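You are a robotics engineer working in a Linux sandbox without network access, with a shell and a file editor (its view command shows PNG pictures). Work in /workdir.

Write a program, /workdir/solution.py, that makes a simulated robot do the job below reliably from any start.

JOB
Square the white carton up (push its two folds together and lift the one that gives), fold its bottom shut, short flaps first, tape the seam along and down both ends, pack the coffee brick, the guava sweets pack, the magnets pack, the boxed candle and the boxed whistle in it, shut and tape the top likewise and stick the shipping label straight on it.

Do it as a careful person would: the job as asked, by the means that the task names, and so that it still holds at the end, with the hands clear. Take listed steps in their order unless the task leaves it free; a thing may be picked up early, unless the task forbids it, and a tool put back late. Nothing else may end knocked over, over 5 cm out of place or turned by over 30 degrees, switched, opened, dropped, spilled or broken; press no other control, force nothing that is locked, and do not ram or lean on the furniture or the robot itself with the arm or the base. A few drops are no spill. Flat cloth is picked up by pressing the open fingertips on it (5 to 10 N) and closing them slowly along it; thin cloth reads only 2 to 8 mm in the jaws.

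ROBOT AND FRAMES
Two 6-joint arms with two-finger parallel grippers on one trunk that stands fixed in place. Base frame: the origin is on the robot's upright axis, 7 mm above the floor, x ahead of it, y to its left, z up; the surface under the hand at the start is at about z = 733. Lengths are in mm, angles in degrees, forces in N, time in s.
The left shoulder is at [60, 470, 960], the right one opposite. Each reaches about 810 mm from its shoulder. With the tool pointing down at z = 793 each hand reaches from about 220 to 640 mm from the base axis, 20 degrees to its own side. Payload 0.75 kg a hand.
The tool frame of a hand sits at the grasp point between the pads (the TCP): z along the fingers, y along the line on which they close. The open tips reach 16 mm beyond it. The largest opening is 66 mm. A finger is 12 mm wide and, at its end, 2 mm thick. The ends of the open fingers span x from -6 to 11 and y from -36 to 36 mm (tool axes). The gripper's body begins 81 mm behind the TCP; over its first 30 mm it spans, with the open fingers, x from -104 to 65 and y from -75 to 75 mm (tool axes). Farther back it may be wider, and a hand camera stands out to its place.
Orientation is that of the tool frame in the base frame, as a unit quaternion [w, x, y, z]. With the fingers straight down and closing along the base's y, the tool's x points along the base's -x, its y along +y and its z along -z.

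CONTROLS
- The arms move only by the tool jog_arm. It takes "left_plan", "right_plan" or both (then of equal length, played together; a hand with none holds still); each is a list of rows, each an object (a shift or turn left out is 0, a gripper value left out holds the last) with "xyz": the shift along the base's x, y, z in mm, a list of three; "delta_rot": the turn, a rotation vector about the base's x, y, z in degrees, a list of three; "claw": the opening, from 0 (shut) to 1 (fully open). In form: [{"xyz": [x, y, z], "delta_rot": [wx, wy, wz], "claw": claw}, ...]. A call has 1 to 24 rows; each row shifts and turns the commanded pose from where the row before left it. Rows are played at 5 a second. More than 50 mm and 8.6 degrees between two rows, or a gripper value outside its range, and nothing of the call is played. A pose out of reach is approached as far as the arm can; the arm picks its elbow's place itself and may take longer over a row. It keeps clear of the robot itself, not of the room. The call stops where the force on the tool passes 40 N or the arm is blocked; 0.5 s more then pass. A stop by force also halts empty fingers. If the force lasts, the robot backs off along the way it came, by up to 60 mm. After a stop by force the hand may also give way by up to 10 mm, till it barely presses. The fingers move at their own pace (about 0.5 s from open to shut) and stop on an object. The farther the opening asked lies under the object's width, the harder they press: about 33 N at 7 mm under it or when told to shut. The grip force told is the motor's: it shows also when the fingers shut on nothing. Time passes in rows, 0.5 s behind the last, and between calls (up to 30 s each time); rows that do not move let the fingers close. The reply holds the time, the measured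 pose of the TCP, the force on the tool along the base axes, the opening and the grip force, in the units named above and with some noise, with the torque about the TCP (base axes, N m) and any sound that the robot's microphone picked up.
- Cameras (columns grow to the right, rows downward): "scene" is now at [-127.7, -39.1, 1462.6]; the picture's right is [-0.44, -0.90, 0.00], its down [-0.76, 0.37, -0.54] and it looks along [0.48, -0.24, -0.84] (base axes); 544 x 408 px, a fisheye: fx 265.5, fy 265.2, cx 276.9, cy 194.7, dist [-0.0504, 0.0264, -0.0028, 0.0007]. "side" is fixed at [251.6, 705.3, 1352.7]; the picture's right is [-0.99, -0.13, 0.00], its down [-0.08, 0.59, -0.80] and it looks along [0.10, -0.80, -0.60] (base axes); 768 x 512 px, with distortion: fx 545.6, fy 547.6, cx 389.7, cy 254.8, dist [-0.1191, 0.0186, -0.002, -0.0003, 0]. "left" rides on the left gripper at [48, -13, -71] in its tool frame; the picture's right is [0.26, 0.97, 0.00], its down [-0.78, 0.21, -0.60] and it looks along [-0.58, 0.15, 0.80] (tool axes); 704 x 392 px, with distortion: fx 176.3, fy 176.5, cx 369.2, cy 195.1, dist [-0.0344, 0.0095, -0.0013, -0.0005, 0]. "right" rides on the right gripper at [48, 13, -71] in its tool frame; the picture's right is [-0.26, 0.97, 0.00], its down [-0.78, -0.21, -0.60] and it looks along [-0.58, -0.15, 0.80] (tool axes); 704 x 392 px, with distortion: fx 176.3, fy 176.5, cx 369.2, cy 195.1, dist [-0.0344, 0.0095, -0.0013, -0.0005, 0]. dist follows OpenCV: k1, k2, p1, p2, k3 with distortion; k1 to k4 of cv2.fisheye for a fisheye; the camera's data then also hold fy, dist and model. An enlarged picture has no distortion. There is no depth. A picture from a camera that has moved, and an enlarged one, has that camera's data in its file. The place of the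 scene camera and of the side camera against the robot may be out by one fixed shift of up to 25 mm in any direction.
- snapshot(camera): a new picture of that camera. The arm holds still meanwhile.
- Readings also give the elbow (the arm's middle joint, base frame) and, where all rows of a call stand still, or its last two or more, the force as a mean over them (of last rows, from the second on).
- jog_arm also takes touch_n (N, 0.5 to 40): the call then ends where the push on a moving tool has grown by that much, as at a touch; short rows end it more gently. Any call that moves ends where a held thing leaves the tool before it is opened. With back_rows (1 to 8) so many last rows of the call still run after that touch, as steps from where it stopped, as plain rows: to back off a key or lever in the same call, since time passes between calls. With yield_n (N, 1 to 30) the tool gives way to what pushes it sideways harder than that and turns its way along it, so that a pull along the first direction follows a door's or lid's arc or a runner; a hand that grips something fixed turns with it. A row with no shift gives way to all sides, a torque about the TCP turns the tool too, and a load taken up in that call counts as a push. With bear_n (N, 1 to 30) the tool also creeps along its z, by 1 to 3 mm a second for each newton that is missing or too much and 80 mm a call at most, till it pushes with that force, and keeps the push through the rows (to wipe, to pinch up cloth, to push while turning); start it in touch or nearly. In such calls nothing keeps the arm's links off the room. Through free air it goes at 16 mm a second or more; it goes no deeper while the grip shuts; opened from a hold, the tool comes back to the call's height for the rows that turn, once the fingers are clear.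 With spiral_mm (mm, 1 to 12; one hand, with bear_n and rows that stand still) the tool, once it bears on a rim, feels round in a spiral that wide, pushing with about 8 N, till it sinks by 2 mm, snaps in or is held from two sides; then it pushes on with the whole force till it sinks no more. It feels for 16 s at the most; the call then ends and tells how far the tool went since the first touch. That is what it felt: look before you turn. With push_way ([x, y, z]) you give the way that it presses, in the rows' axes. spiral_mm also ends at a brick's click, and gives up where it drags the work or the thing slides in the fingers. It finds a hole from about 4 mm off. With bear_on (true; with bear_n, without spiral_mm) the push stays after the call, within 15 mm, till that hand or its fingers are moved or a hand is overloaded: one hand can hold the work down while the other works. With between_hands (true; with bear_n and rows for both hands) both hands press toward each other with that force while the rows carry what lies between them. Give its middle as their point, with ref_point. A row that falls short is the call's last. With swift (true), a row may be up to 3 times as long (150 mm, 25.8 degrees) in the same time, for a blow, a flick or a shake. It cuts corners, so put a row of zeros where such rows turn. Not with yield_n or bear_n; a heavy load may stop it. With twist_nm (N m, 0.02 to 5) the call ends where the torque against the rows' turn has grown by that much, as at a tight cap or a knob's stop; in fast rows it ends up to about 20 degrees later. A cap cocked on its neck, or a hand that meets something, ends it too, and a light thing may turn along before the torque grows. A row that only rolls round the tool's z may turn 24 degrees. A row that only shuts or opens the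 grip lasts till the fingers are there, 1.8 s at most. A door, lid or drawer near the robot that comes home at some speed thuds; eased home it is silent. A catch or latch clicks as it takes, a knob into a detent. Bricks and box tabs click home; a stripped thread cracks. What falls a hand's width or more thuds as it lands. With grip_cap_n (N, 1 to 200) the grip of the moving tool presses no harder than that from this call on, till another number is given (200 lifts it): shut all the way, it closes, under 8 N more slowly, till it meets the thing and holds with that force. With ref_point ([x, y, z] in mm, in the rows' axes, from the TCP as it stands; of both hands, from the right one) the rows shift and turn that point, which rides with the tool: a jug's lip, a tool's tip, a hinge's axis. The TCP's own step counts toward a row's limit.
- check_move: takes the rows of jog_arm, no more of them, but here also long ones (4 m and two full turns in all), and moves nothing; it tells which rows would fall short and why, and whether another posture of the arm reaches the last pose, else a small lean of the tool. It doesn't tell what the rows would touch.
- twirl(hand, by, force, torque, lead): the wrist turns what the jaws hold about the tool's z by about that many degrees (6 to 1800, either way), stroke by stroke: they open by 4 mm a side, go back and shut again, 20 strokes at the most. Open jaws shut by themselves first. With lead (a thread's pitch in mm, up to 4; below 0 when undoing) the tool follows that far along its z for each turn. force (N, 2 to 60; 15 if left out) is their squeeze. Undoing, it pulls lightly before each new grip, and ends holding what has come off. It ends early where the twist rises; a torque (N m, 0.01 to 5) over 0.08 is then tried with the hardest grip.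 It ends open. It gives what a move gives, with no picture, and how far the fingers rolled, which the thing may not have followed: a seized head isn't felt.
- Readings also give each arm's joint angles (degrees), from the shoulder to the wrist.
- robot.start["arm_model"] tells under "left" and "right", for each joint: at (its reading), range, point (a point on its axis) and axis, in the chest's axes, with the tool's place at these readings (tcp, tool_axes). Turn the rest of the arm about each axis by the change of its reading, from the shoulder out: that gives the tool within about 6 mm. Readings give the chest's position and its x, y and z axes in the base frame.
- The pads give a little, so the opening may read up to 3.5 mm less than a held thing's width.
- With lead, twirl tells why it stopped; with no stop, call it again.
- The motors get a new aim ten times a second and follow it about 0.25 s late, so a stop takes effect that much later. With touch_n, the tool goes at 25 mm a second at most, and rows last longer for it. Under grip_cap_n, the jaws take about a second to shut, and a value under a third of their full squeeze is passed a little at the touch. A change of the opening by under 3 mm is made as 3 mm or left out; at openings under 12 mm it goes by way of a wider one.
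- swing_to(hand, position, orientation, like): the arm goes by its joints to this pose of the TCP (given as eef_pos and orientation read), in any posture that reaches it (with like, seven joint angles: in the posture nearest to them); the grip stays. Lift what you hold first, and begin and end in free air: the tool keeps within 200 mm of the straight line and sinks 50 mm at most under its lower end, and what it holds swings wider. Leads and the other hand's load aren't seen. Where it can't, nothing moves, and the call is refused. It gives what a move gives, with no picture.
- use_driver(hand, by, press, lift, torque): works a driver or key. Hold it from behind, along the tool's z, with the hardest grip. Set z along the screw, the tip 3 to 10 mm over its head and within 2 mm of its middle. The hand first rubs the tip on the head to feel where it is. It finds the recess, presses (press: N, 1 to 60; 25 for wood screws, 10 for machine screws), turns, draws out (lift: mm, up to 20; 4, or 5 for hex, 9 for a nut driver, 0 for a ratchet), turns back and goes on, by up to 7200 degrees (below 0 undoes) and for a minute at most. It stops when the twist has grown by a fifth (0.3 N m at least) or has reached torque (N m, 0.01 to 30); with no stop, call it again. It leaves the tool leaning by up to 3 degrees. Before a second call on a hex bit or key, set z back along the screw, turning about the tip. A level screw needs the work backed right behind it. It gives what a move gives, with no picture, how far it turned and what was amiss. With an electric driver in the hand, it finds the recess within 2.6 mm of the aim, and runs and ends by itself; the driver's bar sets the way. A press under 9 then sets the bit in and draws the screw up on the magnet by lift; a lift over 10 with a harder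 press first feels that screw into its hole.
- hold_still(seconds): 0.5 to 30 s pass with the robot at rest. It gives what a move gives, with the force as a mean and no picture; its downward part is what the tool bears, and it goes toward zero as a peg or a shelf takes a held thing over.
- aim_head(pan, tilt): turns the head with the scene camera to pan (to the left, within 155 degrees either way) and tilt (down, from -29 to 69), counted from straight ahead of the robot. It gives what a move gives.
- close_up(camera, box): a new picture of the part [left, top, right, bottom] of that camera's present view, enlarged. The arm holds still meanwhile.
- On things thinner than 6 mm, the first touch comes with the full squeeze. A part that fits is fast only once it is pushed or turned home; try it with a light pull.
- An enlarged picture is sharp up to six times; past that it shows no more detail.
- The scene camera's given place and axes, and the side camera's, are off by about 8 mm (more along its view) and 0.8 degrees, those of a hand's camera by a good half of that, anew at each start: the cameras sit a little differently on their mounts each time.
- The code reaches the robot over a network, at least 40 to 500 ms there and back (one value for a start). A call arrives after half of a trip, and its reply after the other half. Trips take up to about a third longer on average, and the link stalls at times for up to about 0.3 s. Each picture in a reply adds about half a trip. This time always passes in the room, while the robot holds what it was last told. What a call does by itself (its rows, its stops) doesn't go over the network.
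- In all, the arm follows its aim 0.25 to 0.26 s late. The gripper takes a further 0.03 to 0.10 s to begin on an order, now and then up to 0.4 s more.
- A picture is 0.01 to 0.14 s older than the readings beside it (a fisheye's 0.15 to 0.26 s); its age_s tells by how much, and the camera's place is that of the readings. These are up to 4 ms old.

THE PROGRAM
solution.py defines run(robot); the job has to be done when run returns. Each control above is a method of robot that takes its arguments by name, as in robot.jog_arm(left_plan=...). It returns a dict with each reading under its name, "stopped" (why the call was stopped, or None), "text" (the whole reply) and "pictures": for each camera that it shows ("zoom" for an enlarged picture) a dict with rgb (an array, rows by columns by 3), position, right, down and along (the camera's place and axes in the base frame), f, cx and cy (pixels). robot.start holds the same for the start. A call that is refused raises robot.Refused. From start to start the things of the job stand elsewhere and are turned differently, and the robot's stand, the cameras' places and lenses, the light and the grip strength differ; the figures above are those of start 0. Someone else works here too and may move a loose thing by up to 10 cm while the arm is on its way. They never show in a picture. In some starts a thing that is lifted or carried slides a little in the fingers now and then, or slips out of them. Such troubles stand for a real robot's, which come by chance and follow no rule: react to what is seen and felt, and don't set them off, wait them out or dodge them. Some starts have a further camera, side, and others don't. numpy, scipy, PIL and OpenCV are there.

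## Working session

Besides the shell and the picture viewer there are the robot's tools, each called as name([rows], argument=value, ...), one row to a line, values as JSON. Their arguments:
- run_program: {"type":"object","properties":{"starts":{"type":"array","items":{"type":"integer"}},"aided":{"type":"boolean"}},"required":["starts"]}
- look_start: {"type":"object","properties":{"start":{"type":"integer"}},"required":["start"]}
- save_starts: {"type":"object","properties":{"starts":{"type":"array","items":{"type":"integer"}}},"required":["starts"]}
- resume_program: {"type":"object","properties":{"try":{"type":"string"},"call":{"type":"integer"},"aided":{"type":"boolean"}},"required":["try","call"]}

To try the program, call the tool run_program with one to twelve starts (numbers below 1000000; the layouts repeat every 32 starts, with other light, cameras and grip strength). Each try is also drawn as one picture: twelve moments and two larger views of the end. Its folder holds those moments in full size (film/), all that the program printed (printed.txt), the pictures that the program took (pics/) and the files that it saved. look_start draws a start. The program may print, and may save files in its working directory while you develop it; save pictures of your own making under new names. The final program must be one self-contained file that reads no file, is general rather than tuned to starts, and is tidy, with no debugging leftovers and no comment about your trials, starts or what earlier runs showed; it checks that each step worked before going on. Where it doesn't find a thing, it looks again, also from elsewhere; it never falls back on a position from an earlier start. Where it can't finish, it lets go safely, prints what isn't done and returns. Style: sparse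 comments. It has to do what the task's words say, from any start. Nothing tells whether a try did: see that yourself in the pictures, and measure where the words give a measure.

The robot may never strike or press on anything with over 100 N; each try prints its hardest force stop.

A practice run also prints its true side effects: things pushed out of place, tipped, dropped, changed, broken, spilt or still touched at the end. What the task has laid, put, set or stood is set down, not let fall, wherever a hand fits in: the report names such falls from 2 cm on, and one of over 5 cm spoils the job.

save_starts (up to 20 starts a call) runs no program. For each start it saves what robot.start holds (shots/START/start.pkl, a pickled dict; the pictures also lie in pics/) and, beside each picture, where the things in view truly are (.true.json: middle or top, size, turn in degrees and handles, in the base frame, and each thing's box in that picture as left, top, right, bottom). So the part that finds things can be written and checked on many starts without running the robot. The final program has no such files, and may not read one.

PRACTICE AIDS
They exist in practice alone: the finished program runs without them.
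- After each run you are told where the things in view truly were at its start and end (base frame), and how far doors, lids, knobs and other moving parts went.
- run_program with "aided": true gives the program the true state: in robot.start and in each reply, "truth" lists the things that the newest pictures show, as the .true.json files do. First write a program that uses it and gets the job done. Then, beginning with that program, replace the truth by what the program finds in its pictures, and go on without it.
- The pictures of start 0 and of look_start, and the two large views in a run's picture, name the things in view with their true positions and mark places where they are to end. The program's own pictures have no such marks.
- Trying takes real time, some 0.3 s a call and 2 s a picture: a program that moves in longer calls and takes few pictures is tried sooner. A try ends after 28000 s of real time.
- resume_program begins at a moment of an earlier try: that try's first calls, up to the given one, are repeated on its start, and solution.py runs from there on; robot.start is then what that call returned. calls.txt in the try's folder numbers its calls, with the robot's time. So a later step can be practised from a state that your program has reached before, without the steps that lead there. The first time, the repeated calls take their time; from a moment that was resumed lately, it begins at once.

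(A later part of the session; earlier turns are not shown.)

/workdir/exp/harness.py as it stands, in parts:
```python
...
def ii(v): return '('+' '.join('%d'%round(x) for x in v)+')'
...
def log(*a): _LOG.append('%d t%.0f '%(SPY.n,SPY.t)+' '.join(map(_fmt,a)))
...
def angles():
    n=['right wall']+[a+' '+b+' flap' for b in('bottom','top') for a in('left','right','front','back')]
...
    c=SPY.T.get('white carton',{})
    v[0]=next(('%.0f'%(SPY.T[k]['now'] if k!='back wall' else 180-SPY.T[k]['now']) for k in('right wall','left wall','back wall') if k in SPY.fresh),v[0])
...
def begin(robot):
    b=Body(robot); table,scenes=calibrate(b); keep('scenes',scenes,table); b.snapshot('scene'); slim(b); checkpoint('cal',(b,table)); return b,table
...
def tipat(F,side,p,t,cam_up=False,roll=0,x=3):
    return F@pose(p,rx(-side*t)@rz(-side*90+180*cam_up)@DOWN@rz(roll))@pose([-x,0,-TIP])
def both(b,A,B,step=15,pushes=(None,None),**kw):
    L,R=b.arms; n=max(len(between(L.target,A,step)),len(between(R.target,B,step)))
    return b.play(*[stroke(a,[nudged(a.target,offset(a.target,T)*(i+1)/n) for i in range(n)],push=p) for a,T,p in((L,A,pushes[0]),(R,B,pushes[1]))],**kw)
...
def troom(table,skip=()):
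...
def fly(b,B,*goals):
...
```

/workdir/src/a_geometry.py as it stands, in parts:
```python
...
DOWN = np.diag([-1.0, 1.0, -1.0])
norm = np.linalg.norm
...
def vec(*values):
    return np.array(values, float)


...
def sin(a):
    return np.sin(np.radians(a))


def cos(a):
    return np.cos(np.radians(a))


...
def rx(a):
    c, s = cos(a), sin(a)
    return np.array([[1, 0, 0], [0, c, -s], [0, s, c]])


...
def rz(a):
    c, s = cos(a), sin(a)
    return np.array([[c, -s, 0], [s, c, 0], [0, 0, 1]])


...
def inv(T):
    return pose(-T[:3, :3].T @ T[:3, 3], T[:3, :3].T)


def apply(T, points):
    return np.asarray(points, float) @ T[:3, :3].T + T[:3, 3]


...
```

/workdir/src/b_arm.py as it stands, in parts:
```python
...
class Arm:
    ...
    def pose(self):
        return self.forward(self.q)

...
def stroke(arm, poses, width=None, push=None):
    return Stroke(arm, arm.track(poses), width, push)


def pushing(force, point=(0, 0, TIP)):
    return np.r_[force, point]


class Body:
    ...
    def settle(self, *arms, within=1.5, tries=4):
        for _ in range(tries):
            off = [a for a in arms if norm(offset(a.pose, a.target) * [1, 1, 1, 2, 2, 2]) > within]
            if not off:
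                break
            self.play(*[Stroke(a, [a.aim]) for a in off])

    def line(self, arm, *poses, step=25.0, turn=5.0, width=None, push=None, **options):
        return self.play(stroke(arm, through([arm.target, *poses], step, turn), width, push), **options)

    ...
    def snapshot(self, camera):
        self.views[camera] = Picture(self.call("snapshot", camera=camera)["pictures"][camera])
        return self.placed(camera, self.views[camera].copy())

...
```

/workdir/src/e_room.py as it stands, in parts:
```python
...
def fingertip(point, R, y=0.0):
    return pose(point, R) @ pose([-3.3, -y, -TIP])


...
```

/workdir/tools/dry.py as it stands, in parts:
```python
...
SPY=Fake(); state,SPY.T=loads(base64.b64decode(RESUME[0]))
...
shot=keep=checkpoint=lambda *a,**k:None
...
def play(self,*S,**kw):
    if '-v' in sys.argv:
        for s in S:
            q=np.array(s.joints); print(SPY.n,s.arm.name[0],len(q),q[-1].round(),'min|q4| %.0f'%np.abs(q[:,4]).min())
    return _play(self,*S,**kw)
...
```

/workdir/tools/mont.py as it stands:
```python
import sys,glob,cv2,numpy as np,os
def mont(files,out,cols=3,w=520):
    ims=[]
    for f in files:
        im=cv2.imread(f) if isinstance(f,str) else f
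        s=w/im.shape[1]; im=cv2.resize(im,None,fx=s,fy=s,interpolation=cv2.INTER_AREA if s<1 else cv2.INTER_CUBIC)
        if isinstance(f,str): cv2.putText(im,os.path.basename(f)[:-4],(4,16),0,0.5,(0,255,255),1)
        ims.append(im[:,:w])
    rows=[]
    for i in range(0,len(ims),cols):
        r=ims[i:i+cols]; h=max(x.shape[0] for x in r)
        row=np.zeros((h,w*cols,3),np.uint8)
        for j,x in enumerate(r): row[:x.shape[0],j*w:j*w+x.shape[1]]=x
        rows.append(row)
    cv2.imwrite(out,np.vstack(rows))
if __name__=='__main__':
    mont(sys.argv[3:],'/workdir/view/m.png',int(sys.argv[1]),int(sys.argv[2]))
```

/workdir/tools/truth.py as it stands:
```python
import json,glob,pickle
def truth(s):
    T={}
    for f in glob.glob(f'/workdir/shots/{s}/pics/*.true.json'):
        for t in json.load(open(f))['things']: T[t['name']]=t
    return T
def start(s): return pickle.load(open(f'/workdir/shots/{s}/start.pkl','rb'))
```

```bash
cd /workdir && cat exp/harness.py exp/lib1.py exp/e18.py exp/e9.py; cat tools/build.py tools/last.sh tools/multi.sh
```

```text
# ================= development harness
import pickle, io, base64, zlib, time, traceback, json
np.set_printoptions(precision=1,suppress=True,linewidth=220)
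_LOG=[]; _PICS=[]; _TRACE=[]
def ii(v): return '('+' '.join('%d'%round(x) for x in v)+')'
def _fmt(a):
    if isinstance(a,(float,np.floating)): return '%.2f'%a
    return str(a)
def log(*a): _LOG.append('%d t%.0f '%(SPY.n,SPY.t)+' '.join(map(_fmt,a)))
class Spy:
    def __init__(s,robot,n=0):
        s._r=robot; s.start=robot.start; s.Refused=robot.Refused; s.n=n; s.T={}; s.fresh=set(); s.t=robot.start.get('time_s',0); s.note(robot.start)
    def note(s,r):
        if r.get('truth'): s.fresh={t['name'].replace('white carton ','') for t in r['truth']}
        for t in r.get('truth') or []: s.T[t['name'].replace('white carton ','')]=t
    def __getattr__(s,k):
        if k.startswith('__'): raise AttributeError(k)
        def f(**kw):
            r=getattr(s._r,k)(**kw); s.n+=1; s.note(r); s.t=r.get('time_s',s.t); s.last=r
            _TRACE.append((s.n,k,{a:b for a,b in r.items() if a not in('pictures','text')},kw))
            if k not in('snapshot','close_up'):
                x=[l for l in r['text'].split('\n') if not l.startswith(('left_','right_','chest','head','time','left joints','right joints','stops so far'))]
                if x: log('TEXT',x)
            return r
        return f
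class _P(pickle.Pickler):
    def persistent_id(s,o):
        if isinstance(o,Spy): return '@spy'
        if isinstance(o,type) and globals().get(o.__name__) is o and o.__module__==__name__: return o.__name__
class _U(pickle.Unpickler):
    def persistent_load(s,n): return SPY if n=='@spy' else globals()[n]
def dumps(o):
    f=io.BytesIO(); _P(f).dump(o); return zlib.compress(f.getvalue(),3)
def loads(b): return _U(io.BytesIO(zlib.decompress(b))).load()
def checkpoint(name,state):
    SPY.hold_still(seconds=.5); slim(state[0])
    open('ck_%s_%d.pkl'%(name,SPY.n),'wb').write(dumps((state,SPY.T))); log('CHECKPOINT',name,'real %.0f'%(time.time()-_T0))
def keep(name,*o): open('kp_%04d_%s.pkl'%(SPY.n,name),'wb').write(dumps((o,{k:SPY.T[k] for k in SPY.fresh})))
def shot(b,name,cam='side',at=None,size=300):
    if cam=='side':
        if at is None: rgb=SPY.snapshot(camera='side')['pictures']['side']['rgb']
        else:
            v=b.views['side']; uv=np.clip(v.project(box_corners([size*.6]*3)+at),0,[768,512])
            rgb=SPY.close_up(camera='side',box=[int(x) for x in np.r_[uv.min(0),uv.max(0)]])['pictures']['zoom']['rgb']
    else: rgb=(b.snapshot(cam) if at is None else b.close_up(cam,box_corners([size*.6]*3)+at)).rgb
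    cv2.imwrite('v_%04d_%s.jpg'%(SPY.n,name),np.array(rgb,np.uint8)[...,::-1])
def angles():
    n=['right wall']+[a+' '+b+' flap' for b in('bottom','top') for a in('left','right','front','back')]
    v=['%d'%round(SPY.T[k]['now'])+('' if k in SPY.fresh else '?') if k in SPY.T else '-' for k in n]
    c=SPY.T.get('white carton',{})
    v[0]=next(('%.0f'%(SPY.T[k]['now'] if k!='back wall' else 180-SPY.T[k]['now']) for k in('right wall','left wall','back wall') if k in SPY.fresh),v[0])
    return 'W%s B[%s] T[%s] at %s y%s t%s%s'%(v[0],' '.join(v[1:5]),' '.join(v[5:]),c.get('centre'),c.get('yaw'),c.get('tilt'),'' if 'white carton' in SPY.fresh else '?')
def run(robot):
    global SPY,_T0
    _T0=time.time(); SPY=Spy(robot,RESUME[1] if RESUME else 0); state=None
    if RESUME:
        state,T=loads(base64.b64decode(RESUME[0])); SPY.T={**T,**SPY.T}
    try: main(SPY,state)
    except Exception:
        log('|'.join(l.strip()[:110] for l in traceback.format_exc().split('\n')[3:] if l.strip()[:1] not in '~^').replace('File "solution.py",','\n')); print(traceback.format_exc().strip().split('\n')[-1])
    log('END real %.0f'%(time.time()-_T0))
    open('log.txt','w').write('\n'.join(_LOG)+'\n'); pickle.dump(_TRACE,open('trace.pkl','wb'))
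def goto(b,*pairs,width=None):
    S=[]
    for a,T in pairs:
        P=a.postures(T)
        if not P: raise Failed(f'{a.name} no posture {T}')
        q=min(P,key=lambda q:np.abs(q-a.aim).sum()+1000*(q[4]*a.aim[4]<0)); S.append(Stroke(a,joint_line(a.aim,q),width))
    return b.play(*S)
def err(a): return offset(a.target,a.pose)
def slim(b):
    for v in b.views.values(): v.rgb=np.zeros_like(v.rgb); v.data=dict(v.data,rgb=v.rgb)
def begin(robot):
    b=Body(robot); table,scenes=calibrate(b); keep('scenes',scenes,table); b.snapshot('scene'); slim(b); checkpoint('cal',(b,table)); return b,table
def gun(R,tag=''):
    g=SPY.T['red tape gun']; h=g.get('handles',[g['centre']])[0]
    log(tag,'gun' if 'red tape gun' in SPY.fresh else 'gun?',apply(inv(R.pose),g['centre']),apply(inv(R.pose),h),'w',R.width,'err',err(R),'F',R.force,*[(k,SPY.T[k]) for k in SPY.fresh if 'tape' in k and 'gun' not in k])
def tipat(F,side,p,t,cam_up=False,roll=0,x=3):
    return F@pose(p,rx(-side*t)@rz(-side*90+180*cam_up)@DOWN@rz(roll))@pose([-x,0,-TIP])
def both(b,A,B,step=15,pushes=(None,None),**kw):
    L,R=b.arms; n=max(len(between(L.target,A,step)),len(between(R.target,B,step)))
    return b.play(*[stroke(a,[nudged(a.target,offset(a.target,T)*(i+1)/n) for i in range(n)],push=p) for a,T,p in((L,A,pushes[0]),(R,B,pushes[1]))],**kw)
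def branch(a,poses):
    P=[q for q in a.postures(poses[0]) if a.track(through(poses) or poses,q) is not None]
    if not P: raise Failed(f'{a.name} no branch {[len(a.postures(T)) for T in poses]}')
    return min(P,key=lambda q:np.abs(q-a.aim).sum())
def enter(b,*pairs,width=None):
    return b.play(*[Stroke(a,joint_line(a.aim,branch(a,P)),width) for a,P in pairs])
def tframe():
    """carton frame from truth: x=left, y=back, z=top"""
    T={k:SPY.T[k] for k in (SPY.fresh if sum('wall' in k or 'flap' in k for k in SPY.fresh)>3 else SPY.T)}; A,B=[],[]
    w=next((T[k]['now'] if k!='back wall' else 180-T[k]['now'] for k in('right wall','left wall','back wall') if k in T),SPY.T['right wall']['now'])
    mid={'left':vec(122,0,0),'right':vec(-122,0,0),'back':vec(-85*cos(w),1.7+85*sin(w),0),'front':vec(85*cos(w),-1.7-85*sin(w),0)}
    for n,m in mid.items():
        k=n+' wall' if n!='front' else 'white carton'; h=46.6 if n in('left','right') else 50.6
        if k in T: A.append(m); B.append(T[k]['centre'])
        for e,s in(('top',1),('bottom',-1)):
            if f'{n} {e} flap' in T: A.append(m+s*h*Z); B.append(T[f'{n} {e} flap']['pivot'])
    A,B=np.array(A),np.array(B); Rm=Rotation.align_vectors(B-B.mean(0),A-A.mean(0))[0].as_matrix()
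    return pose(B.mean(0)-Rm@A.mean(0),Rm)
def report(b,t):
    C=tframe(); log(t,angles().split(' at')[0],ii(C[:3,3]),'h%.0f z%s'%(heading(C[:3,0]),ii(np.degrees(np.arcsin(C[2,:3])))),'e',ii(err(b.left)[:3]),ii(err(b.right)[:3]),'F',ii(b.left.force),ii(b.right.force))
def kframe():
    C=tframe(); h=heading(C[:3,0]); return pose(C[:3,3],rz(135+wrap(h-135,180)))
def troom(table,skip=()):
    B=[(pose([600,0,table-50]),vec(1200,2000,100)),PLATFORM]
    for n,t in SPY.T.items():
        if n in skip: continue
        if n in('coffee brick','guava sweets pack','magnets pack','boxed candle','boxed whistle','label feeder','red tape gun'): B.append((pose(t['centre'],rz(t['yaw'])),vec(*t['size'])))
    if 'carton' not in skip:
        g=lambda e,o:[SPY.T.get(f'{n} {e} flap',{}).get('now',0) for n in o]
        B+=carton_boxes(tframe(),g('top',('left','back','right','front')),g('bottom',('left','front','right','back')))
    return B
def fly(b,B,*goals):
    G=[]
    for a,P,w in goals:
        q=entry(a,P) if isinstance(P,list) else P
        if q is None: raise Failed(f'{a.name} no entry {[len(a.postures(T)) for T in P]}')
        G.append((a,q,w))
    for a,q,w in G:
        g=gaps(*arm_spheres(a,q,max(w or 0,a.width)),B); i=np.unravel_index(g.argmin(),g.shape)
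        if g.min()<5: log('TIGHT',a.name,g.min(),'box',B[i[0]][1],'sphere',i[1],q)
    r=travel(b,B,*G)
    for a,q,w in G:
        if np.abs(a.q-q).max()>6: raise Failed(f'POSTURE OFF {a.name} {a.q} {q}')
    return r
def cpose(s): return pose(s[:3],rz(s[3])@rx(s[4]))
def cstate(C):
    h=heading(C[:3,0]); M=rz(-h)@C[:3,:3]; return np.r_[C[:3,3],h,(round(atan2(M[2,1],M[1,1])/90)*90)%360]
def carry(b,table,s0,s1,al=(30,30),roll=1,high=215,f=8,y0=20,chunk=23):
    L,R=b.arms
    s0=np.r_[s0,al[0]]; s1=np.r_[s1,al[1]]; a0=s0.copy(); a1=s1.copy(); a0[2]=a1[2]=table+high
    S=[s0]; m=a1.copy(); m[4:]=a0[4:]
    for A,B,k in((s0,a0,1),(a0,a1,1),(a1,s1+[0,0,15,0,0,0],1),(s1+[0,0,15,0,0,0],s1,.25)):
        n=int(max(norm((B-A)[:3])/16,norm((B-A)[3:])/5)/k)+1; S+=list(np.linspace(A,B,n+1)[1:])
    def h(a,s,off=0): return cpose(s)@fingertip([a.side*(126+off),y0,0],axes([-a.side*cos(s[5]),0,sin(s[5])],roll*a.side*Y))
    fly(b,troom(table),*[(a,[shifted(h(a,s0,30),20*Z)]+[h(a,s) for s in S],66) for a in b.arms])
    both(b,h(L,s0,20),h(R,s0,20)); both(b,h(L,s0),h(R,s0),5,learn=False); report(b,'touch')
    def go(S): b.play(*[stroke(a,[h(a,s) for s in S],push=[pushing(-f*a.side*cpose(s)[:3,0]) for s in S]) for a in b.arms])
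    go([s0]*2); report(b,'squeeze')
    ks=list(range(0,len(S),chunk)) if np.isscalar(chunk) else chunk
    for k,k1 in zip(ks,ks[1:]+[99]):
        go(S[k:k1]); C=tframe(); d=offset(cpose(S[k:k1][-1]),C)
        if k1-k==1: shot(b,'c','scene',S[k][:3],500)
        log(k,angles()[:4],d.round(),*[apply(inv(C)@a.pose,[3.3,0,16]).round() for a in b.arms],*[(a.force@C[:3,:3]).round() for a in b.arms])
        if SPY.fresh and norm(d)>50: raise Failed('lost')
    both(b,h(L,s1),h(R,s1),5,learn=False);both(b,h(L,s1,30),h(R,s1,30),8); report(b,'free'); b.snapshot('scene')
def choose(arm,options,boxes,width,cap=15):
    """options: list of (key,poses)"""
    best=None
    for i,(key,P) in enumerate(options):
        q=entry(arm,P)
        if q is None: continue
        Q=arm.track([P[0]]+through(P),q); g=min(gaps(*arm_spheres(arm,q,width),boxes).min() for q in Q[::2]+Q[-1:])
        s=min(g,cap)-.02*i-.3*max(0,25-np.abs(np.array(Q)[:,4]).min())
        if best is None or s>best[0]: best=(s,key,g)
    if best is None: raise Failed(f'{arm.name} no option')
    log('choose',arm.name,best[1],best[2]); return best[1]
def square(b,table):
    L,R=b.arms; rep=lambda t:report(b,t)
    c=SPY.T['white carton']; F=pose([*c['centre'][:2],table],rz(c['yaw']+90)); mid=apply(F,[0,0,80])
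    lp=lambda y,z,t: tipat(F,1,[0,y,z],t,x=-1.5)
    def rp(y,z): return F@fingertip([0,y,z],rx(20)@DOWN,-33)
    def arc(a,out=0): return rp(-124-out-174*cos(a)+np.interp(a,[2,70,90],[8,7,0]),max(4,174*sin(a)-18))
    def cp(y,z): return F@fingertip([0,y,z],DOWN)
    def first(a,out=0): return cp(-124-out-174*cos(a),174*sin(a)-2)
    fly(b,troom(table),(L,[lp(132,60,35),lp(130,0,35)],66),(R,[cp(-312,60),first(2),first(70),arc(2),arc(30),arc(60),arc(95)],0))
    both(b,lp(132,16,35),cp(-312,14),10)
    both(b,lp(132,-1,35),cp(-312,-4),4,learn=False)
    z=[apply(L.pose,TIP_CORNERS)[:,2].min(),apply(R.pose,[3.3,0,16])[2]]; log(z[0],z[1],table,c['centre'][2]-2,L.force,R.force)
    F[2,3]=table=z[1]
    b.line(R,cp(-312,4),step=3); b.settle(R,within=1.2,tries=2)
    b.line(R,cp(-286,4),step=4,learn=False); rep('pushed')
    y=apply(inv(F)@L.pose,[-1.5,0,16])[1]; F=F@pose([0,y-124,0]); log(y,apply(inv(F)@R.pose,[3.3,0,16]))
    def force(a): return F[:3,:3]@vec(0,cos(a*k),-sin(a*k))*np.interp(a,[20,35,70,88],[f0,5,5,10])
    def go(path,a0,a1,n,pin=True):
        A=np.linspace(a0,a1,n); S=[stroke(R,[path(t) for t in A],push=[pushing(force(t)) for t in A])]
        if pin: S.append(stroke(L,[lp(124,z[0]-z[1]+5.5,35) for t in A],push=[pushing(force(t)*[-.7,-.7,0]-5*Z) for t in A]))
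        b.play(*S); rep(a1)
    f0,k=12,.5
    go(first,2,2,2); go(first,2,11,6)
    for f0 in(17,22,27,32,37):
        go(first,11,11,3)
        if SPY.fresh and float(angles()[1:3])>4: break
    if SPY.fresh and float(angles()[1:3])<4: raise Failed('flat')
    f0=10; go(first,11,25,6); go(first,25,45,8)
    if SPY.fresh and float(angles()[1:3])<20: raise Failed('flat')
    go(first,45,70,8)
    b.play(stroke(R,[first(t,o) for t,o in zip(np.linspace(70,15,12),np.linspace(0,12,12))]),learn=False); rep('down')
    b.line(R,first(15,25),shifted(first(15,25),90*Z)); b.line(R,arc(40,30),width=66); rep('free')
    b.line(R,arc(28,15),arc(14,15),step=10); b.line(R,arc(14),step=5,learn=False); rep('straddle'); f0,k=5,1
    go(arc,14,45,10); go(arc,45,76,10); shot(b,'s','scene',mid,500)
    if SPY.fresh and float(angles()[1:3])<60: raise Failed('flat')
    b.line(L,lp(140,30,35),lp(185,110,35)); go(arc,76,97,10,0); go(arc,97,93.5,4,0); shot(b,'s','scene',mid,500)
    C=tframe() if SPY.fresh else F@pose([0,0,89],rz(90)@rx(90))
    def fl(a,off,h1,pitch,roll,dz):
        p=apply(C@hinge(0,-1)@pose(R=ry(-a)),[2+off,0,72])+dz*Z
        return fingertip(p,pointing(heading(C[:3,2])-(h1+(95-a)/95*(80-h1)/2),pitch,roll))
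    P=lambda par:[fl(0,40,*par),fl(0,0,*par),fl(30,0,*par),fl(60,0,*par),fl(100,0,*par)]
    B=troom(table,['carton'])+[x for i,x in enumerate(carton_boxes(C)) if i!=2]
    par=choose(L,[(p,P(p)) for p in itertools.product((50,40,60),(3,10),(-30,-60,-90,30,60,90),(0,20,35))],B,0)
    fly(b,troom(table,['carton'])+carton_boxes(C),(L,P(par),0)); a0=0
    b.line(L,fl(0,10,*par))
    for a in (70,85,100):
        b.play(stroke(L,[fl(t,0,*par) for t in np.linspace(a0,a,(a-a0)//4)]),learn=False); a0=a; rep('fold %d'%a)
    shot(b,'f','scene',mid,500)
    b.play(stroke(L,[fl(t,8,*par) for t in np.linspace(a,0,14)]+[fl(0,25,*par),fl(0,40,*par)]),learn=False); rep('back')
    b.line(R,shifted(arc(92),F[:3,:3]@vec(0,-10,15)),shifted(arc(92),F[:3,:3]@vec(0,-40,60)),step=10); b.snapshot('scene'); rep('released')
    return table,C
def main(robot,st):
    b,table=st or begin(robot)
    b.snapshot('scene')
    table,C=square(b,table)
    checkpoint('one',(b,table))
    s1=vec(385,-70,table+137,108,180)
    carry(b,table,cstate(tframe() if SPY.fresh else C),s1,chunk=6,y0=30)
    shot(b,'c','scene',s1[:3],600)
    checkpoint('up',(b,table))
def main(robot,st):
    b,table=st or begin(robot)
    L,R=b.arms
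    b.snapshot('scene')
    c=SPY.T['white carton']; F=pose([*c['centre'][:2],table],rz(c['yaw']+90)); mid=apply(F,[0,0,80])
    def rep(t): log(t,angles().split(' B')[0],SPY.T['white carton']['centre'],err(L)[:3],err(R)[:3],L.force,R.force)
    lp=lambda y,z,t: tipat(F,1,[0,y,z],t,x=-1.5); rp=lambda y,z,t: tipat(F,-1,[0,y,z],t,x=-1.5)
    goto(b,(L,lp(130,70,15)),(R,rp(-305,70,25)),width=66)
    both(b,lp(130,14,15),rp(-305,16,25),10); rep('down')
    both(b,lp(130,-1,15),rp(-305,0,25),4,learn=False); rep('touch')
    z=[apply(a.pose,TIP_CORNERS)[:,2].min() for a in b.arms]; log(z,table)
    F[2,3]=z[1]
    b.line(R,rp(-305,9,25),step=3); rep('up')
    def arc(a): return rp(-120-172*cos(a),3.5+172*sin(a),np.interp(a,[2,30,90],[25,35,55]))
    def push(a): return pushing(F[:3,:3]@unit([0,240+170*cos(a),-170*sin(a)])*6)
    def go(a0,a1,*more):
        A=np.linspace(a0,a1,6)[1:]; b.play(stroke(R,[arc(t) for t in A],push=[push(t) for t in A]),*more,learn=False); rep(a1)
    b.line(R,rp(-283,9,25),step=4,learn=False); rep('pushed')
    y=apply(inv(F)@L.pose,[-1.5,0,16])[1]; F=F@pose([0,y-122,0]); log(y,apply(inv(F)@R.pose,[-1.5,0,16]))
    a0=2
    for a in (8,14,22,35,50,65): go(a0,a); a0=a
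    go(65,88,stroke(L,between(L.target,lp(124,8,45))))
    shot(b,'a90','side',mid,400)
    checkpoint('sq',(b,table,F))
    b.line(R,shifted(R.target,F[:3,:3]@vec(0,-25,10)),step=6); rep('off')
    b.line(R,shifted(R.target,F[:3,:3]@vec(0,-70,10)),step=10); b.snapshot('scene'); rep('released')
    SPY.hold_still(seconds=8); rep('later')
    shot(b,'rel','side',mid,400)
import sys,glob,base64,re
src='\n\n'.join(open(f).read() for f in sorted(glob.glob('/workdir/src/*.py')))
res='None'
if len(sys.argv)>2:
    f=sorted(glob.glob(f'/workdir/runs/{sys.argv[2]+("" if "start" in sys.argv[2] else "*")}/ck_{sys.argv[3]}_*.pkl'))[0]; n=int(re.findall(r'_(\d+).pkl',f)[0])
    res='(%r,%d)'%(base64.b64encode(open(f,'rb').read()).decode(),n); print('resume',f.split('/')[3],n,len(res))
out=src+open('/workdir/exp/harness.py').read()+open('/workdir/exp/lib1.py').read()+open(f'/workdir/exp/{sys.argv[1]}.py').read()+'\nRESUME='+res+'\n'
compile(out,'solution.py','exec'); open('/workdir/solution.py','w').write(out)
#!/bin/bash
# usage: last.sh [cols] [w] [rundir-prefix]
d=$(ls -d /workdir/runs/${3:-*} | tail -1); echo $d; cut -c1-260 $d/log.txt
rm -f /workdir/view/m.png; ls $d/v_*.jpg >/dev/null 2>&1 && python3 /workdir/tools/mont.py ${1:-4} ${2:-450} $d/v_*.jpg
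#!/bin/bash
# usage: multi.sh n [cols] [w] [grep]
D=$(ls -d /workdir/runs/* | tail -$1)
for d in $D; do echo "== $d"; grep -E "${4:-.}" $d/log.txt | cut -c1-${W:-200}; done
rm -f /workdir/view/m.png; F=$(for d in $D; do ls $d/v_*${P}*.jpg 2>/dev/null; done); [ -n "$F" ] && python3 /workdir/tools/mont.py ${2:-4} ${3:-450} $F
```

View /workdir/start0/pics/000_scene.png

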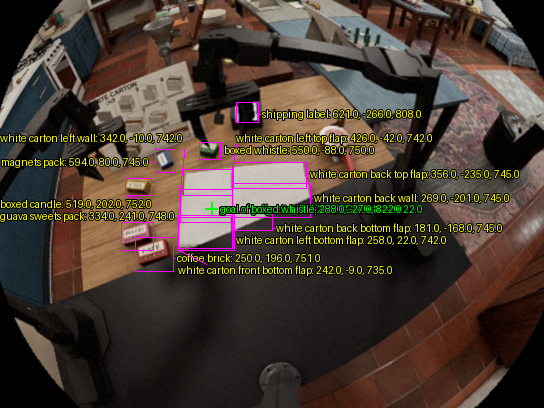

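View /workdir/start0/pics/000_side.png

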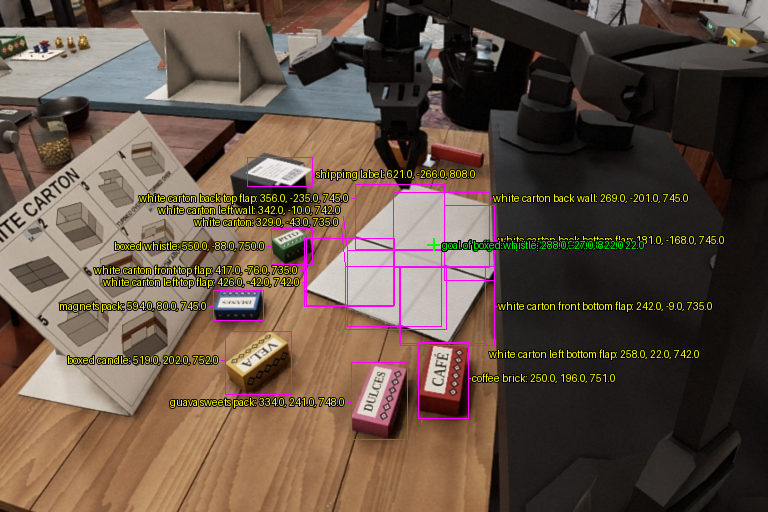

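```bash
cd /workdir && ls shots | head -50; cat tools/load.py tools/dry.py; python3 -c "
import json,glob
f=glob.glob('shots/1/pics/*scene*.true.json')[0]
for t in json.load(open(f)) if isinstance(json.load(open(f)),list) else json.load(open(f)).items(): print(t)
" | cut -c1-400
```

```text
0
1
10
11
12
13
14
15
16
17
18
19
2
20
21
22
23
24
25
26
27
28
29
3
30
31
4
5
6
7
8
9
import glob,pickle,sys,json,time
sys.path.insert(0,'/workdir/tools')
from truth import *
from mont import mont
for _f in sorted(glob.glob('/workdir/src/*.py')): exec(compile(open(_f).read(),_f,'exec'))
np.set_printoptions(precision=2,suppress=True,linewidth=200)
exec(open('/workdir/exp/harness.py').read()); SPY=None
np.set_printoptions(precision=2,suppress=True,linewidth=200)
def kept(pat): return [loads(open(f,'rb').read()) for f in sorted(glob.glob('/workdir/runs/'+pat))]
def ortho(p,F,xr,yr,z,res=4,grid=10):
    xs=np.arange(xr[0],xr[1],1/res); ys=np.arange(yr[1],yr[0],-1/res)
    P=np.stack([*np.meshgrid(xs,ys),np.full((len(ys),len(xs)),z)],-1)
    im=p.sample(apply(F,P))[...,::-1].copy(); ov=im.copy()
    for x in range(xr[0],xr[1],grid):
        cv2.line(ov,(int((x-xr[0])*res),0),(int((x-xr[0])*res),9999),(255,255,0),1)
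        if x%(2*grid)==0:
            for i in(im,ov): cv2.putText(i,str(x),(int((x-xr[0])*res),12),0,.4,(255,255,255))
    for y in range(yr[0],yr[1],grid):
        cv2.line(ov,(0,int((yr[1]-y)*res)),(9999,int((yr[1]-y)*res)),(255,255,0),1)
        if y%(2*grid)==0:
            for i in(im,ov): cv2.putText(i,str(y),(0,int((yr[1]-y)*res)),0,.4,(255,255,255))
    return cv2.addWeighted(im,.7,ov,.3,0)
def arms():
    st=start(0); A=Arm('left',st),Arm('right',st)
    for a in A: a.aim=PARKED
    return A
def draw(sph,boxes,at=(380,0,900),k=.75,size=(520,440),views=((0,90),(0,0),(90,0)),text=''):
    out=[]
    for az,el in views:
        R=rz(az)@ry(el); right,up,dep=-R[:,1],R[:,2],R[:,0]
        im=np.full((size[1],size[0],3),255,np.uint8)
        px=lambda P:np.int32(np.c_[(P-at)@right*k+size[0]/2,-(P-at)@up*k+size[1]/2])
        for (c,r),col in zip(sph,((200,120,60),(60,60,200))):
            g=gaps(c,r,boxes).min(0)
            for p,rr,gg in zip(px(c),r,g): cv2.circle(im,tuple(map(int,p)),max(1,int(rr*k)),col if gg>-1 else (255,0,255),1 if gg>-1 else 2)
        for T,s in boxes:
            P=px(apply(T,box_corners(s)))
            for i in range(8):
                for b_ in(1,2,4):
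                    if not i&b_: cv2.line(im,tuple(map(int,P[i])),tuple(map(int,P[i|b_])),(0,0,0))
        cv2.putText(im,text,(3,14),0,.5,(0,100,0)); im[-1]=0; im[:,-1]=0; out.append(im)
    return np.hstack(out)
def replay(run,ck):
    global SPY
    class S: T={}; fresh=set(); n=0; t=0
    SPY=S(); st,SPY.T=loads(open(glob.glob(f'/workdir/runs/{ck}')[0],'rb').read()); b=st[0]
    for n,k,r,kw in pickle.load(open(glob.glob(f'/workdir/runs/{run}*/trace.pkl')[0],'rb')):
        Spy.note(SPY,r); SPY.n=n; SPY.t=r.get('time_s',0)
        if 'left_eef_pos' in r:
            for a in b.arms: a.read(r)
            yield n,k,b,kw
# runs solution.py's main from its checkpoint on a robot that follows perfectly
import sys,traceback
G={'__name__':'__main__'}
G=globals()
exec(compile(open('/workdir/solution.py').read(),'solution.py','exec'),G)
class Fake:
    n=0;t=0;fresh=set();Refused=KeyError
    def __getattr__(s,k): return lambda **kw:{'stopped':None}
SPY=Fake(); state,SPY.T=loads(base64.b64decode(RESUME[0]))
def _call(self,control,**kw):
    SPY.n+=1
    for a in self.arms:
        a.read_q=a.aim-a.error; a.read_pose=a.forward(a.read_q); a.width=a.opening
    return {'stopped':None,'text':''}
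Body.call=_call
Body.snapshot=lambda s,c: s.placed(c,s.views[c].copy())
Body.close_up=lambda s,c,p: s.placed(c,s.views[c].copy())
shot=keep=checkpoint=lambda *a,**k:None
_play=Body.play
def play(self,*S,**kw):
    if '-v' in sys.argv:
        for s in S:
            q=np.array(s.joints); print(SPY.n,s.arm.name[0],len(q),q[-1].round(),'min|q4| %.0f'%np.abs(q[:,4]).min())
    return _play(self,*S,**kw)
Body.play=play
try: main(SPY,state); print('dry ok',SPY.n,'calls',*[l for l in _LOG if 'TIGHT' in l or 'choose' in l],sep='\n ')
except Exception:
    print(''.join(l[:200] for l in traceback.format_exc().splitlines(True)[3:] if l.strip()[:1] not in '~^')); print(_LOG[-2:]); open('/workdir/solution.py','w').write('def run(robot): print("dry run failed")\nraise SystemExit\n(')
('time_s', 0.0)
('things', [{'name': 'white carton', 'centre': [433.0, -7.0, 745.0], 'size': [240.0, 101.0, 4.0], 'yaw': -100.0, 'tilt': 0, 'foot_top_z': [743.0, 746.0]}, {'name': 'coffee brick', 'centre': [365.0, 309.0, 761.0], 'size': [100.0, 55.0, 36.0], 'yaw': -56.0, 'tilt': 0, 'foot_top_z': [743.0, 779.0], 'box': [198, 280, 232, 308]}, {'name': 'white carton inside', 'top': [389.0, 1.0, 831.0], 'size': [228.
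```

```bash
cd /workdir && cat > exp/e19.py <<'EOF'
def main(robot,st):
    b,table=st or begin(robot)
    L,R=b.arms; b.snapshot('scene')
    c=SPY.T['white carton']; F=pose([*c['centre'][:2],table],rz(c['yaw']+90)); mid=apply(F,[0,0,80]); tz=c['foot_top_z'][0]
    lp=lambda y,z,t=26: tipat(F,1,[0,y,z],t,x=-1.5)
    def rp(y,z): return F@fingertip([0,y,z],rx(22)@DOWN,-33)
    tips=lambda: (apply(inv(F)@L.pose,[-1.5,0,16]),apply(inv(F)@R.pose,[3.3,-33,16]))
    def rep(t): l,r=tips(); log(t,angles().split(' B')[0],l,r,'d %.0f'%norm(l-r),ii(L.force@F[:3,:3]),ii(R.force@F[:3,:3]))
    def arc(a): return rp(-120-174*cos(a),3.5+174*sin(a))
    fly(b,troom(table),(L,[lp(132,60),lp(130,0)],0),(R,[rp(-312,60),arc(2),arc(30),arc(60),arc(95)],66))
    both(b,lp(132,16),rp(-308,14),10)
    both(b,lp(132,-1),rp(-308,-4),4,learn=False)
    l,r=tips(); log('touch',l[2]-4.25,r[2]-.7,'true',tz-table)
    F[2,3]+=r[2]-.7; zl=l[2]-r[2]+.7
    b.line(R,rp(-308,9.5),step=3); b.settle(R,within=1,tries=3); rep('up')
    b.line(R,rp(-286,9.5),step=4,learn=False); rep('pushed')
    F=F@pose([0,tips()[0][1]-124,0])
    def force(a,f): return F[:3,:3]@vec(0,cos(a*.415),-sin(a*.415))*f
    def go(a0,a1,n,f):
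        A=np.linspace(a0,a1,n)
        b.play(stroke(R,[arc(t) for t in A],push=[pushing(force(t,f),(3,-33,16)) for t in A]),stroke(L,[lp(124,zl) for t in A],push=[pushing(force(t,f)*[-1,-1,0]-4*Z) for t in A])); rep('a%d f%d'%(a1,f))
    go(2,2,2,8); go(2,12,5,8)
    for f in (12,16,20,25):
        if SPY.fresh and float(angles()[1:3])>4: break
        go(12,12,2,f)
    go(12,35,8,8); go(35,70,8,6); go(70,88,6,5)
    shot(b,'s','scene',mid,500)
EOF
python3 tools/build.py e19 040_start22 cal && python3 tools/dry.py && python3 tools/build.py e19
```

```text
resume 040_start22 34 27267
dry ok
 14
 calls
```

run_program(starts=[22,4,1], aided=true)

```text
start 22: the program ran to its end; ended at 113 s after 53 calls; force stops 0; side effects: order carton left is still touched; order carton right is still touched; order carton back is still touched; picture: runs/047_start22/film.png
truly, at the start (base frame, mm): white carton middle [428.0, -30.0, 738.0], turned -93.0 degrees; coffee brick middle [273.0, 204.0, 754.0], turned -102.0 degrees; white carton inside top [383.0, -27.0, 824.0], turned -93.0 degrees; guava sweets pack middle [392.0, 288.0, 751.0], turned 140.0 degrees; magnets pack middle [436.0, 171.0, 748.0], turned 114.0 degrees; boxed candle middle [539.0, 291.0, 755.0], turned -97.0 degrees; boxed whistle middle [613.0, 75.0, 753.0], turned -148.0 degrees; shipping label middle [666.0, -241.0, 811.0], turned -82.0 degrees; white carton back wall middle [420.0, -199.0, 747.0], turned to 178.0 degrees (shut 90.0, open 0.0); white carton back bottom flap middle [326.0, -195.0, 747.0], turned to 0.0 degrees (shut 90.0, open 0.0); white carton back top flap middle [514.0, -204.0, 747.0], turned to 0.0 degrees (shut 90.0, open 0.0); white carton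 front bottom flap middle [334.0, -25.0, 738.0], turned to 0.0 degrees (shut 90.0, open 0.0); white carton left wall middle [430.0, 6.0, 744.0], turned to 2.0 degrees (shut 90.0, open 0.0); white carton left bottom flap middle [340.0, 10.0, 744.0], turned to 0.0 degrees (shut 90.0, open 0.0); white carton front top flap middle [522.0, -34.0, 738.0], turned to 0.0 degrees (shut 90.0, open 0.0); white carton left top flap middle [519.0, 1.0, 744.0], turned to 0.0 degrees (shut 90.0, open 0.0)
truly, at the end (base frame, mm): white carton middle [443.0, 7.0, 814.0], turned -93.0 degrees; coffee brick middle [273.0, 204.0, 754.0], turned -102.0 degrees; white carton inside top [401.0, 64.0, 880.0], turned -93.0 degrees; guava sweets pack middle [392.0, 288.0, 751.0], turned 140.0 degrees; magnets pack middle [436.0, 171.0, 748.0], turned 114.0 degrees; boxed candle middle [539.0, 291.0, 755.0], turned -97.0 degrees; boxed whistle middle [620.0, 76.0, 753.0], turned -153.0 degrees; shipping label middle [666.0, -241.0, 811.0], turned -82.0 degrees; white carton right wall middle [436.0, -149.0, 947.0], turned to 2.1 degrees (shut 90.0, open 0.0); white carton back wall middle [437.0, -117.0, 930.0], turned to 178.0 degrees (shut 90.0, open 0.0); white carton left wall middle [444.0, 38.0, 796.0], turned to 2.1 degrees (shut 90.0, open 0.0); white carton right bottom flap middle [346.0, -145.0, 947.0], turned to -0.0 degrees (shut 90.0, open 0.0); white carton back top flap middle [531.0, -122.0, 930.0], turned to 0.0 degrees (shut 90.0, open 0.0); white carton back bottom flap middle [344.0, -113.0, 930.0], turned to 0.0 degrees (shut 90.0, open 0.0); white carton left top flap middle [534.0, 34.0, 796.0], turned to 0.0 degrees (shut 90.0, open 0.0); white carton left bottom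 flap middle [354.0, 42.0, 796.0], turned to 0.0 degrees (shut 90.0, open 0.0)
truly, parts that move: white carton back wall turns from 90 (shut) to 0 (open) degrees: 178 at the start, 178 to 178 on the way, 178 at the end; white carton back bottom flap turns from 90 (shut) to 0 (open) degrees: 0 at the start, 0 to 0 on the way, 0 at the end; white carton back top flap turns from 90 (shut) to 0 (open) degrees: 0 at the start, 0 to 0 on the way, 0 at the end; white carton front bottom flap turns from 90 (shut) to 0 (open) degrees: 0 at the start, 0 to 0 on the way, 0 at the end; white carton left wall turns from 90 (shut) to 0 (open) degrees: 2 at the start, 2 to 2.1 on the way, 2.1 at the end; white carton left bottom flap turns from 90 (shut) to 0 (open) degrees: 0 at the start, 0 to 0 on the way, 0 at the end; white carton front top flap turns from 90 (shut) to 0 (open) degrees: 0 at the start, 0 to 0 on the way, 0 at the end; white carton left top flap turns from 90 (shut) to 0 (open) degrees: 0 at the start, 0 to 0 on the way, 0 at the end

start 4: the program ran to its end; ended at 71 s after 35 calls; force stops 0; side effects: none; picture: runs/047_start4/film.png
truly, at the start (base frame, mm): white carton middle [412.0, 122.0, 751.0], turned -87.0 degrees; coffee brick middle [292.0, 342.0, 767.0], turned -87.0 degrees; white carton inside top [368.0, 120.0, 837.0], turned -87.0 degrees; guava sweets pack middle [397.0, 394.0, 764.0], turned 153.0 degrees; magnets pack middle [502.0, 347.0, 761.0], turned 97.0 degrees; boxed candle middle [602.0, 362.0, 768.0], turned 78.0 degrees; boxed whistle middle [617.0, 106.0, 766.0], turned 170.0 degrees; shipping label middle [637.0, -93.0, 824.0], turned -87.0 degrees; white carton left wall middle [411.0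, 157.0, 757.0], turned to 2.0 degrees (shut 90.0, open 0.0); white carton left top flap middle [501.0, 161.0, 757.0], turned to 0.0 degrees (shut 90.0, open 0.0); white carton left bottom flap middle [321.0, 153.0, 757.0], turned to 0.0 degrees (shut 90.0, open 0.0); white carton front top flap middle [506.0, 126.0, 751.0], turned to 0.0 degrees (shut 90.0, open 0.0); white carton front bottom flap middle [319.0, 118.0, 751.0], turned to 0.0 degrees (shut 90.0, open 0.0); red tape gun middle [471.0, -307.0, 778.0], turned 13.0 degrees; leaflet middle [807.0, 215.0, 881.0], turned -87.0 degrees
truly, at the end (base frame, mm): coffee brick middle [292.0, 342.0, 767.0], turned -87.0 degrees; white carton inside top [368.0, 120.0, 837.0], turned -87.0 degrees; guava sweets pack middle [397.0, 394.0, 764.0], turned 153.0 degrees; magnets pack middle [502.0, 347.0, 761.0], turned 97.0 degrees; boxed candle middle [602.0, 362.0, 768.0], turned 78.0 degrees; boxed whistle middle [617.0, 106.0, 766.0], turned 170.0 degrees; shipping label middle [637.0, -93.0, 824.0], turned -87.0 degrees; red tape gun middle [471.0, -307.0, 778.0], turned 13.0 degrees
truly, parts that move: white carton left wall turns from 90 (shut) to 0 (open) degrees: 2 at the start, 2 to 2 on the way, 2 at the end; white carton left top flap turns from 90 (shut) to 0 (open) degrees: 0 at the start, 0 to 0 on the way, 0 at the end; white carton left bottom flap turns from 90 (shut) to 0 (open) degrees: 0 at the start, 0 to 0 on the way, 0 at the end; white carton front top flap turns from 90 (shut) to 0 (open) degrees: 0 at the start, 0 to 0 on the way, 0 at the end; white carton front bottom flap turns from 90 (shut) to 0 (open) degrees: 0 at the start, 0 to 0 on the way, 0 at the end; white carton right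 wall turns from 90 (shut) to 0 (open) degrees: 2 at the start, 2 to 2 on the way, 2 at the end; white carton right bottom flap turns from 90 (shut) to 0 (open) degrees: -0 at the start, -0 to -0 on the way, -0 at the end; white carton back wall turns from 90 (shut) to 0 (open) degrees: 178 at the start, 178 to 178 on the way, 178 at the end
<run_path>.Failed: right no entry [2, 2, 2, 2, 0]

start 1: the program ran to its end; ended at 93 s after 50 calls; force stops 0; side effects: order carton back is still touched; order carton left is still touched; picture: runs/047_start1/film.png
truly, at the start (base frame, mm): white carton middle [433.0, -7.0, 745.0], turned -100.0 degrees; coffee brick middle [365.0, 309.0, 761.0], turned -56.0 degrees; white carton inside top [389.0, 1.0, 831.0], turned -100.0 degrees; guava sweets pack middle [524.0, 325.0, 758.0], turned 149.0 degrees; magnets pack middle [521.0, 165.0, 755.0], turned 177.0 degrees; boxed candle middle [633.0, 269.0, 762.0], turned 73.0 degrees; boxed whistle middle [641.0, 83.0, 760.0], turned -138.0 degrees; shipping label middle [708.0, -240.0, 818.0], turned -105.0 degrees; white carton back bottom flap middle [311.0, -158.0, 754.0], turned to 0.0 degrees (shut 90.0, open 0.0); white carton left bottom flap middle [350.0, 43.0, 752.0], turned to 0.0 degrees (shut 90.0, open 0.0); white carton right bottom flap middle [309.0, -193.0, 748.0], turned to -0.0 degrees (shut 90.0, open 0.0); white carton left wall middle [438.0, 28.0, 752.0], turned to 2.0 degrees (shut 90.0, open 0.0); white carton front bottom flap middle [340.0, 9.0, 745.0], turned to 0.0 degrees (shut 90.0, open 0.0); white carton back wall middle [404.0, -174.0, 754.0], turned to 178.0 degrees (shut 90.0, open 0.0); white carton right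 wall middle [398.0, -209.0, 748.0], turned to 2.0 degrees (shut 90.0, open 0.0); white carton left top flap middle [527.0, 13.0, 752.0], turned to 0.0 degrees (shut 90.0, open 0.0)
truly, at the end (base frame, mm): white carton middle [443.0, -13.0, 745.0], turned -99.0 degrees; coffee brick middle [365.0, 309.0, 761.0], turned -56.0 degrees; white carton inside top [400.0, -6.0, 833.0], turned -99.0 degrees; guava sweets pack middle [524.0, 325.0, 758.0], turned 149.0 degrees; magnets pack middle [525.0, 166.0, 755.0], turned 177.0 degrees; boxed candle middle [633.0, 269.0, 762.0], turned 73.0 degrees; boxed whistle middle [641.0, 83.0, 760.0], turned -138.0 degrees; shipping label middle [708.0, -240.0, 818.0], turned -105.0 degrees; white carton left wall middle [462.0, 99.0, 832.0], turned to 84.0 degrees (shut 90.0, open 0.0); white carton back wall middle [443.0, -30.0, 918.0], turned to 96.1 degrees (shut 90.0, open 0.0); white carton right wall middle [423.0, -142.0, 832.0], turned to 83.9 degrees (shut 90.0, open 0.0); white carton left top flap middle [551.0, 85.0, 831.0], turned to 0.0 degrees (shut 90.0, open 0.0); white carton left bottom flap middle [373.0, 113.0, 833.0], turned to 0.0 degrees (shut 90.0, open 0.0); white carton back top flap middle [535.0, -45.0, 917.0], turned to 0.0 degrees (shut 90.0, open 0.0); white carton right top flap middle [512.0, -156.0, 830.0], turned to -0.0 degrees (shut 90.0, open 0.0); white carton back bottom flap middle [350.0, -16.0, 920.0], turned to 0.0 degrees (shut 90.0, open 0.0)
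truly, parts that move: white carton back bottom flap turns from 90 (shut) to 0 (open) degrees: 0 at the start, 0 to 0 on the way, 0 at the end; white carton left bottom flap turns from 90 (shut) to 0 (open) degrees: 0 at the start, 0 to 0 on the way, 0 at the end; white carton right bottom flap turns from 90 (shut) to 0 (open) degrees: -0 at the start, -0 to -0 on the way, -0 at the end; white carton left wall turns from 90 (shut) to 0 (open) degrees: 2 at the start, 2 to 84 on the way, 84 at the end; white carton front bottom flap turns from 90 (shut) to 0 (open) degrees: 0 at the start, 0 to 0 on the way, 0 at the end; white carton back wall turns from 90 (shut) to 0 (open) degrees: 178 at the start, 96.1 to 178 on the way, 96.1 at the end; white carton right wall turns from 90 (shut) to 0 (open) degrees: 2 at the start, 2 to 83.9 on the way, 83.9 at the end; white carton left top flap turns from 90 (shut) to 0 (open) degrees: 0 at the start, 0 to 0 on the way, 0 at the end
```

```bash
cd /workdir && tools/multi.sh 3 3 450 | grep -v calib
```

```text
== /workdir/runs/047_start1
34 t67 CHECKPOINT cal real 62
38 t76 touch 0.40 0.72 true 1.51
42 t80 up W2 [  1.7 129.4   4. ] [  -2.2 -308.3    9.4] d 438 (-12 6 15) (0 1 -5)
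43 t82 pushed W2 [  1.8 129.4   4.1] [   4.6 -286.    10.8] d 415 (-12 7 15) (-3 -4 4)
44 t83 a2 f8 W2 [  1.3 122.2   4.2] [   4.6 -290.4   11.1] d 413 (-5 9 3) (-3 -7 1)
45 t85 a12 f8 W2 [  0.9 121.4   4.3] [   4.4 -289.7   40.2] d 413 (-6 10 4) (0 -9 -5)
46 t86 a12 f12 W13 [  0.9 121.3   4.3] [   4.9 -287.2   42.7] d 410 (-3 14 5) (2 -10 -3)
47 t89 a35 f8 W37 [  0.9 121.4   4.2] [   4.5 -259.1  106.8] d 394 (-6 8 4) (0 -6 -2)
48 t91 a70 f6 W74 [  0.7 120.9   4.4] [   1.  -174.9  168.9] d 338 (0 4 3) (-4 -6 0)
49 t93 a88 f5 W84 [ 13.3 140.9   5.6] [  19.6 -149.2  176.1] d 337 (-5 26 11) (-6 -34 4)
50 t93 END real 93
== /workdir/runs/047_start22
34 t78 CHECKPOINT cal real 71
38 t88 touch -2.24 -1.61 true -2.52
42 t93 up W2 [  0.9 131.    3.6] [   1.1 -308.6   10.7] d 440 (-6 7 10) (4 1 -2)
43 t96 pushed W2 [  0.9 131.    3.7] [  -1.3 -287.6    4.9] d 419 (-6 5 9) (-4 -3 2)
44 t97 a2 f8 W2 [ -3.  118.    3.7] [  -2.3 -290.2    5.2] d 408 (-4 7 3) (-4 -7 1)
45 t99 a12 f8 W2 [ -3.  117.9   3.7] [  -1.2 -289.1   36. ] d 408 (-4 8 4) (0 -6 -4)
46 t100 a12 f12 W2 [ -2.1 118.3   3.9] [  -1.8 -288.3   36.6] d 408 (-3 12 3) (-2 -12 -4)
47 t102 a12 f16 W2 [ -1.9 118.    3.9] [  -1.7 -288.4   36.5] d 408 (-1 16 3) (-1 -16 -3)
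48 t103 a12 f20 W2 [ -1.6 118.3   3.8] [  -1.7 -288.    36.7] d 408 (-3 22 4) (-2 -21 -3)
49 t105 a12 f25 W2 [ -1.6 118.2   3.8] [  -0.5 -288.    37.6] d 408 (-4 27 5) (-2 -25 -2)
50 t107 a35 f8 W2 [ -1.4 118.6   3.9] [  -2.7 -258.9   99.6] d 389 (-1 6 3) (-2 -4 -3)
51 t110 a70 f6 W2 [ -2.  116.9   3.8] [  -3.4 -175.6  167.7] d 335 (2 2 2) (-6 -7 0)
52 t112 a88 f5 W2 [ 11.1 132.9   3.4] [  14.5 -142.7  189.5] d 333 (5 15 13) (-8 -27 16)
53 t112 END real 113
== /workdir/runs/047_start4
34 t71 CHECKPOINT cal real 65
35 t71 
 line 976, in main|fly(b,troom(table),(L,[lp(132,60),lp(130,0)],0),(R,[rp(-312,60),arc(2),arc(30),arc(60),arc(95)],66))|
 line 875, in fly|if q is None: raise Failed(f'{a.name} no entry {[len(a.postures(T)) for T in P]}')|<run_path>.Failed: right no entry [2, 2, 2, 2, 0]
35 t71 END real 66
```

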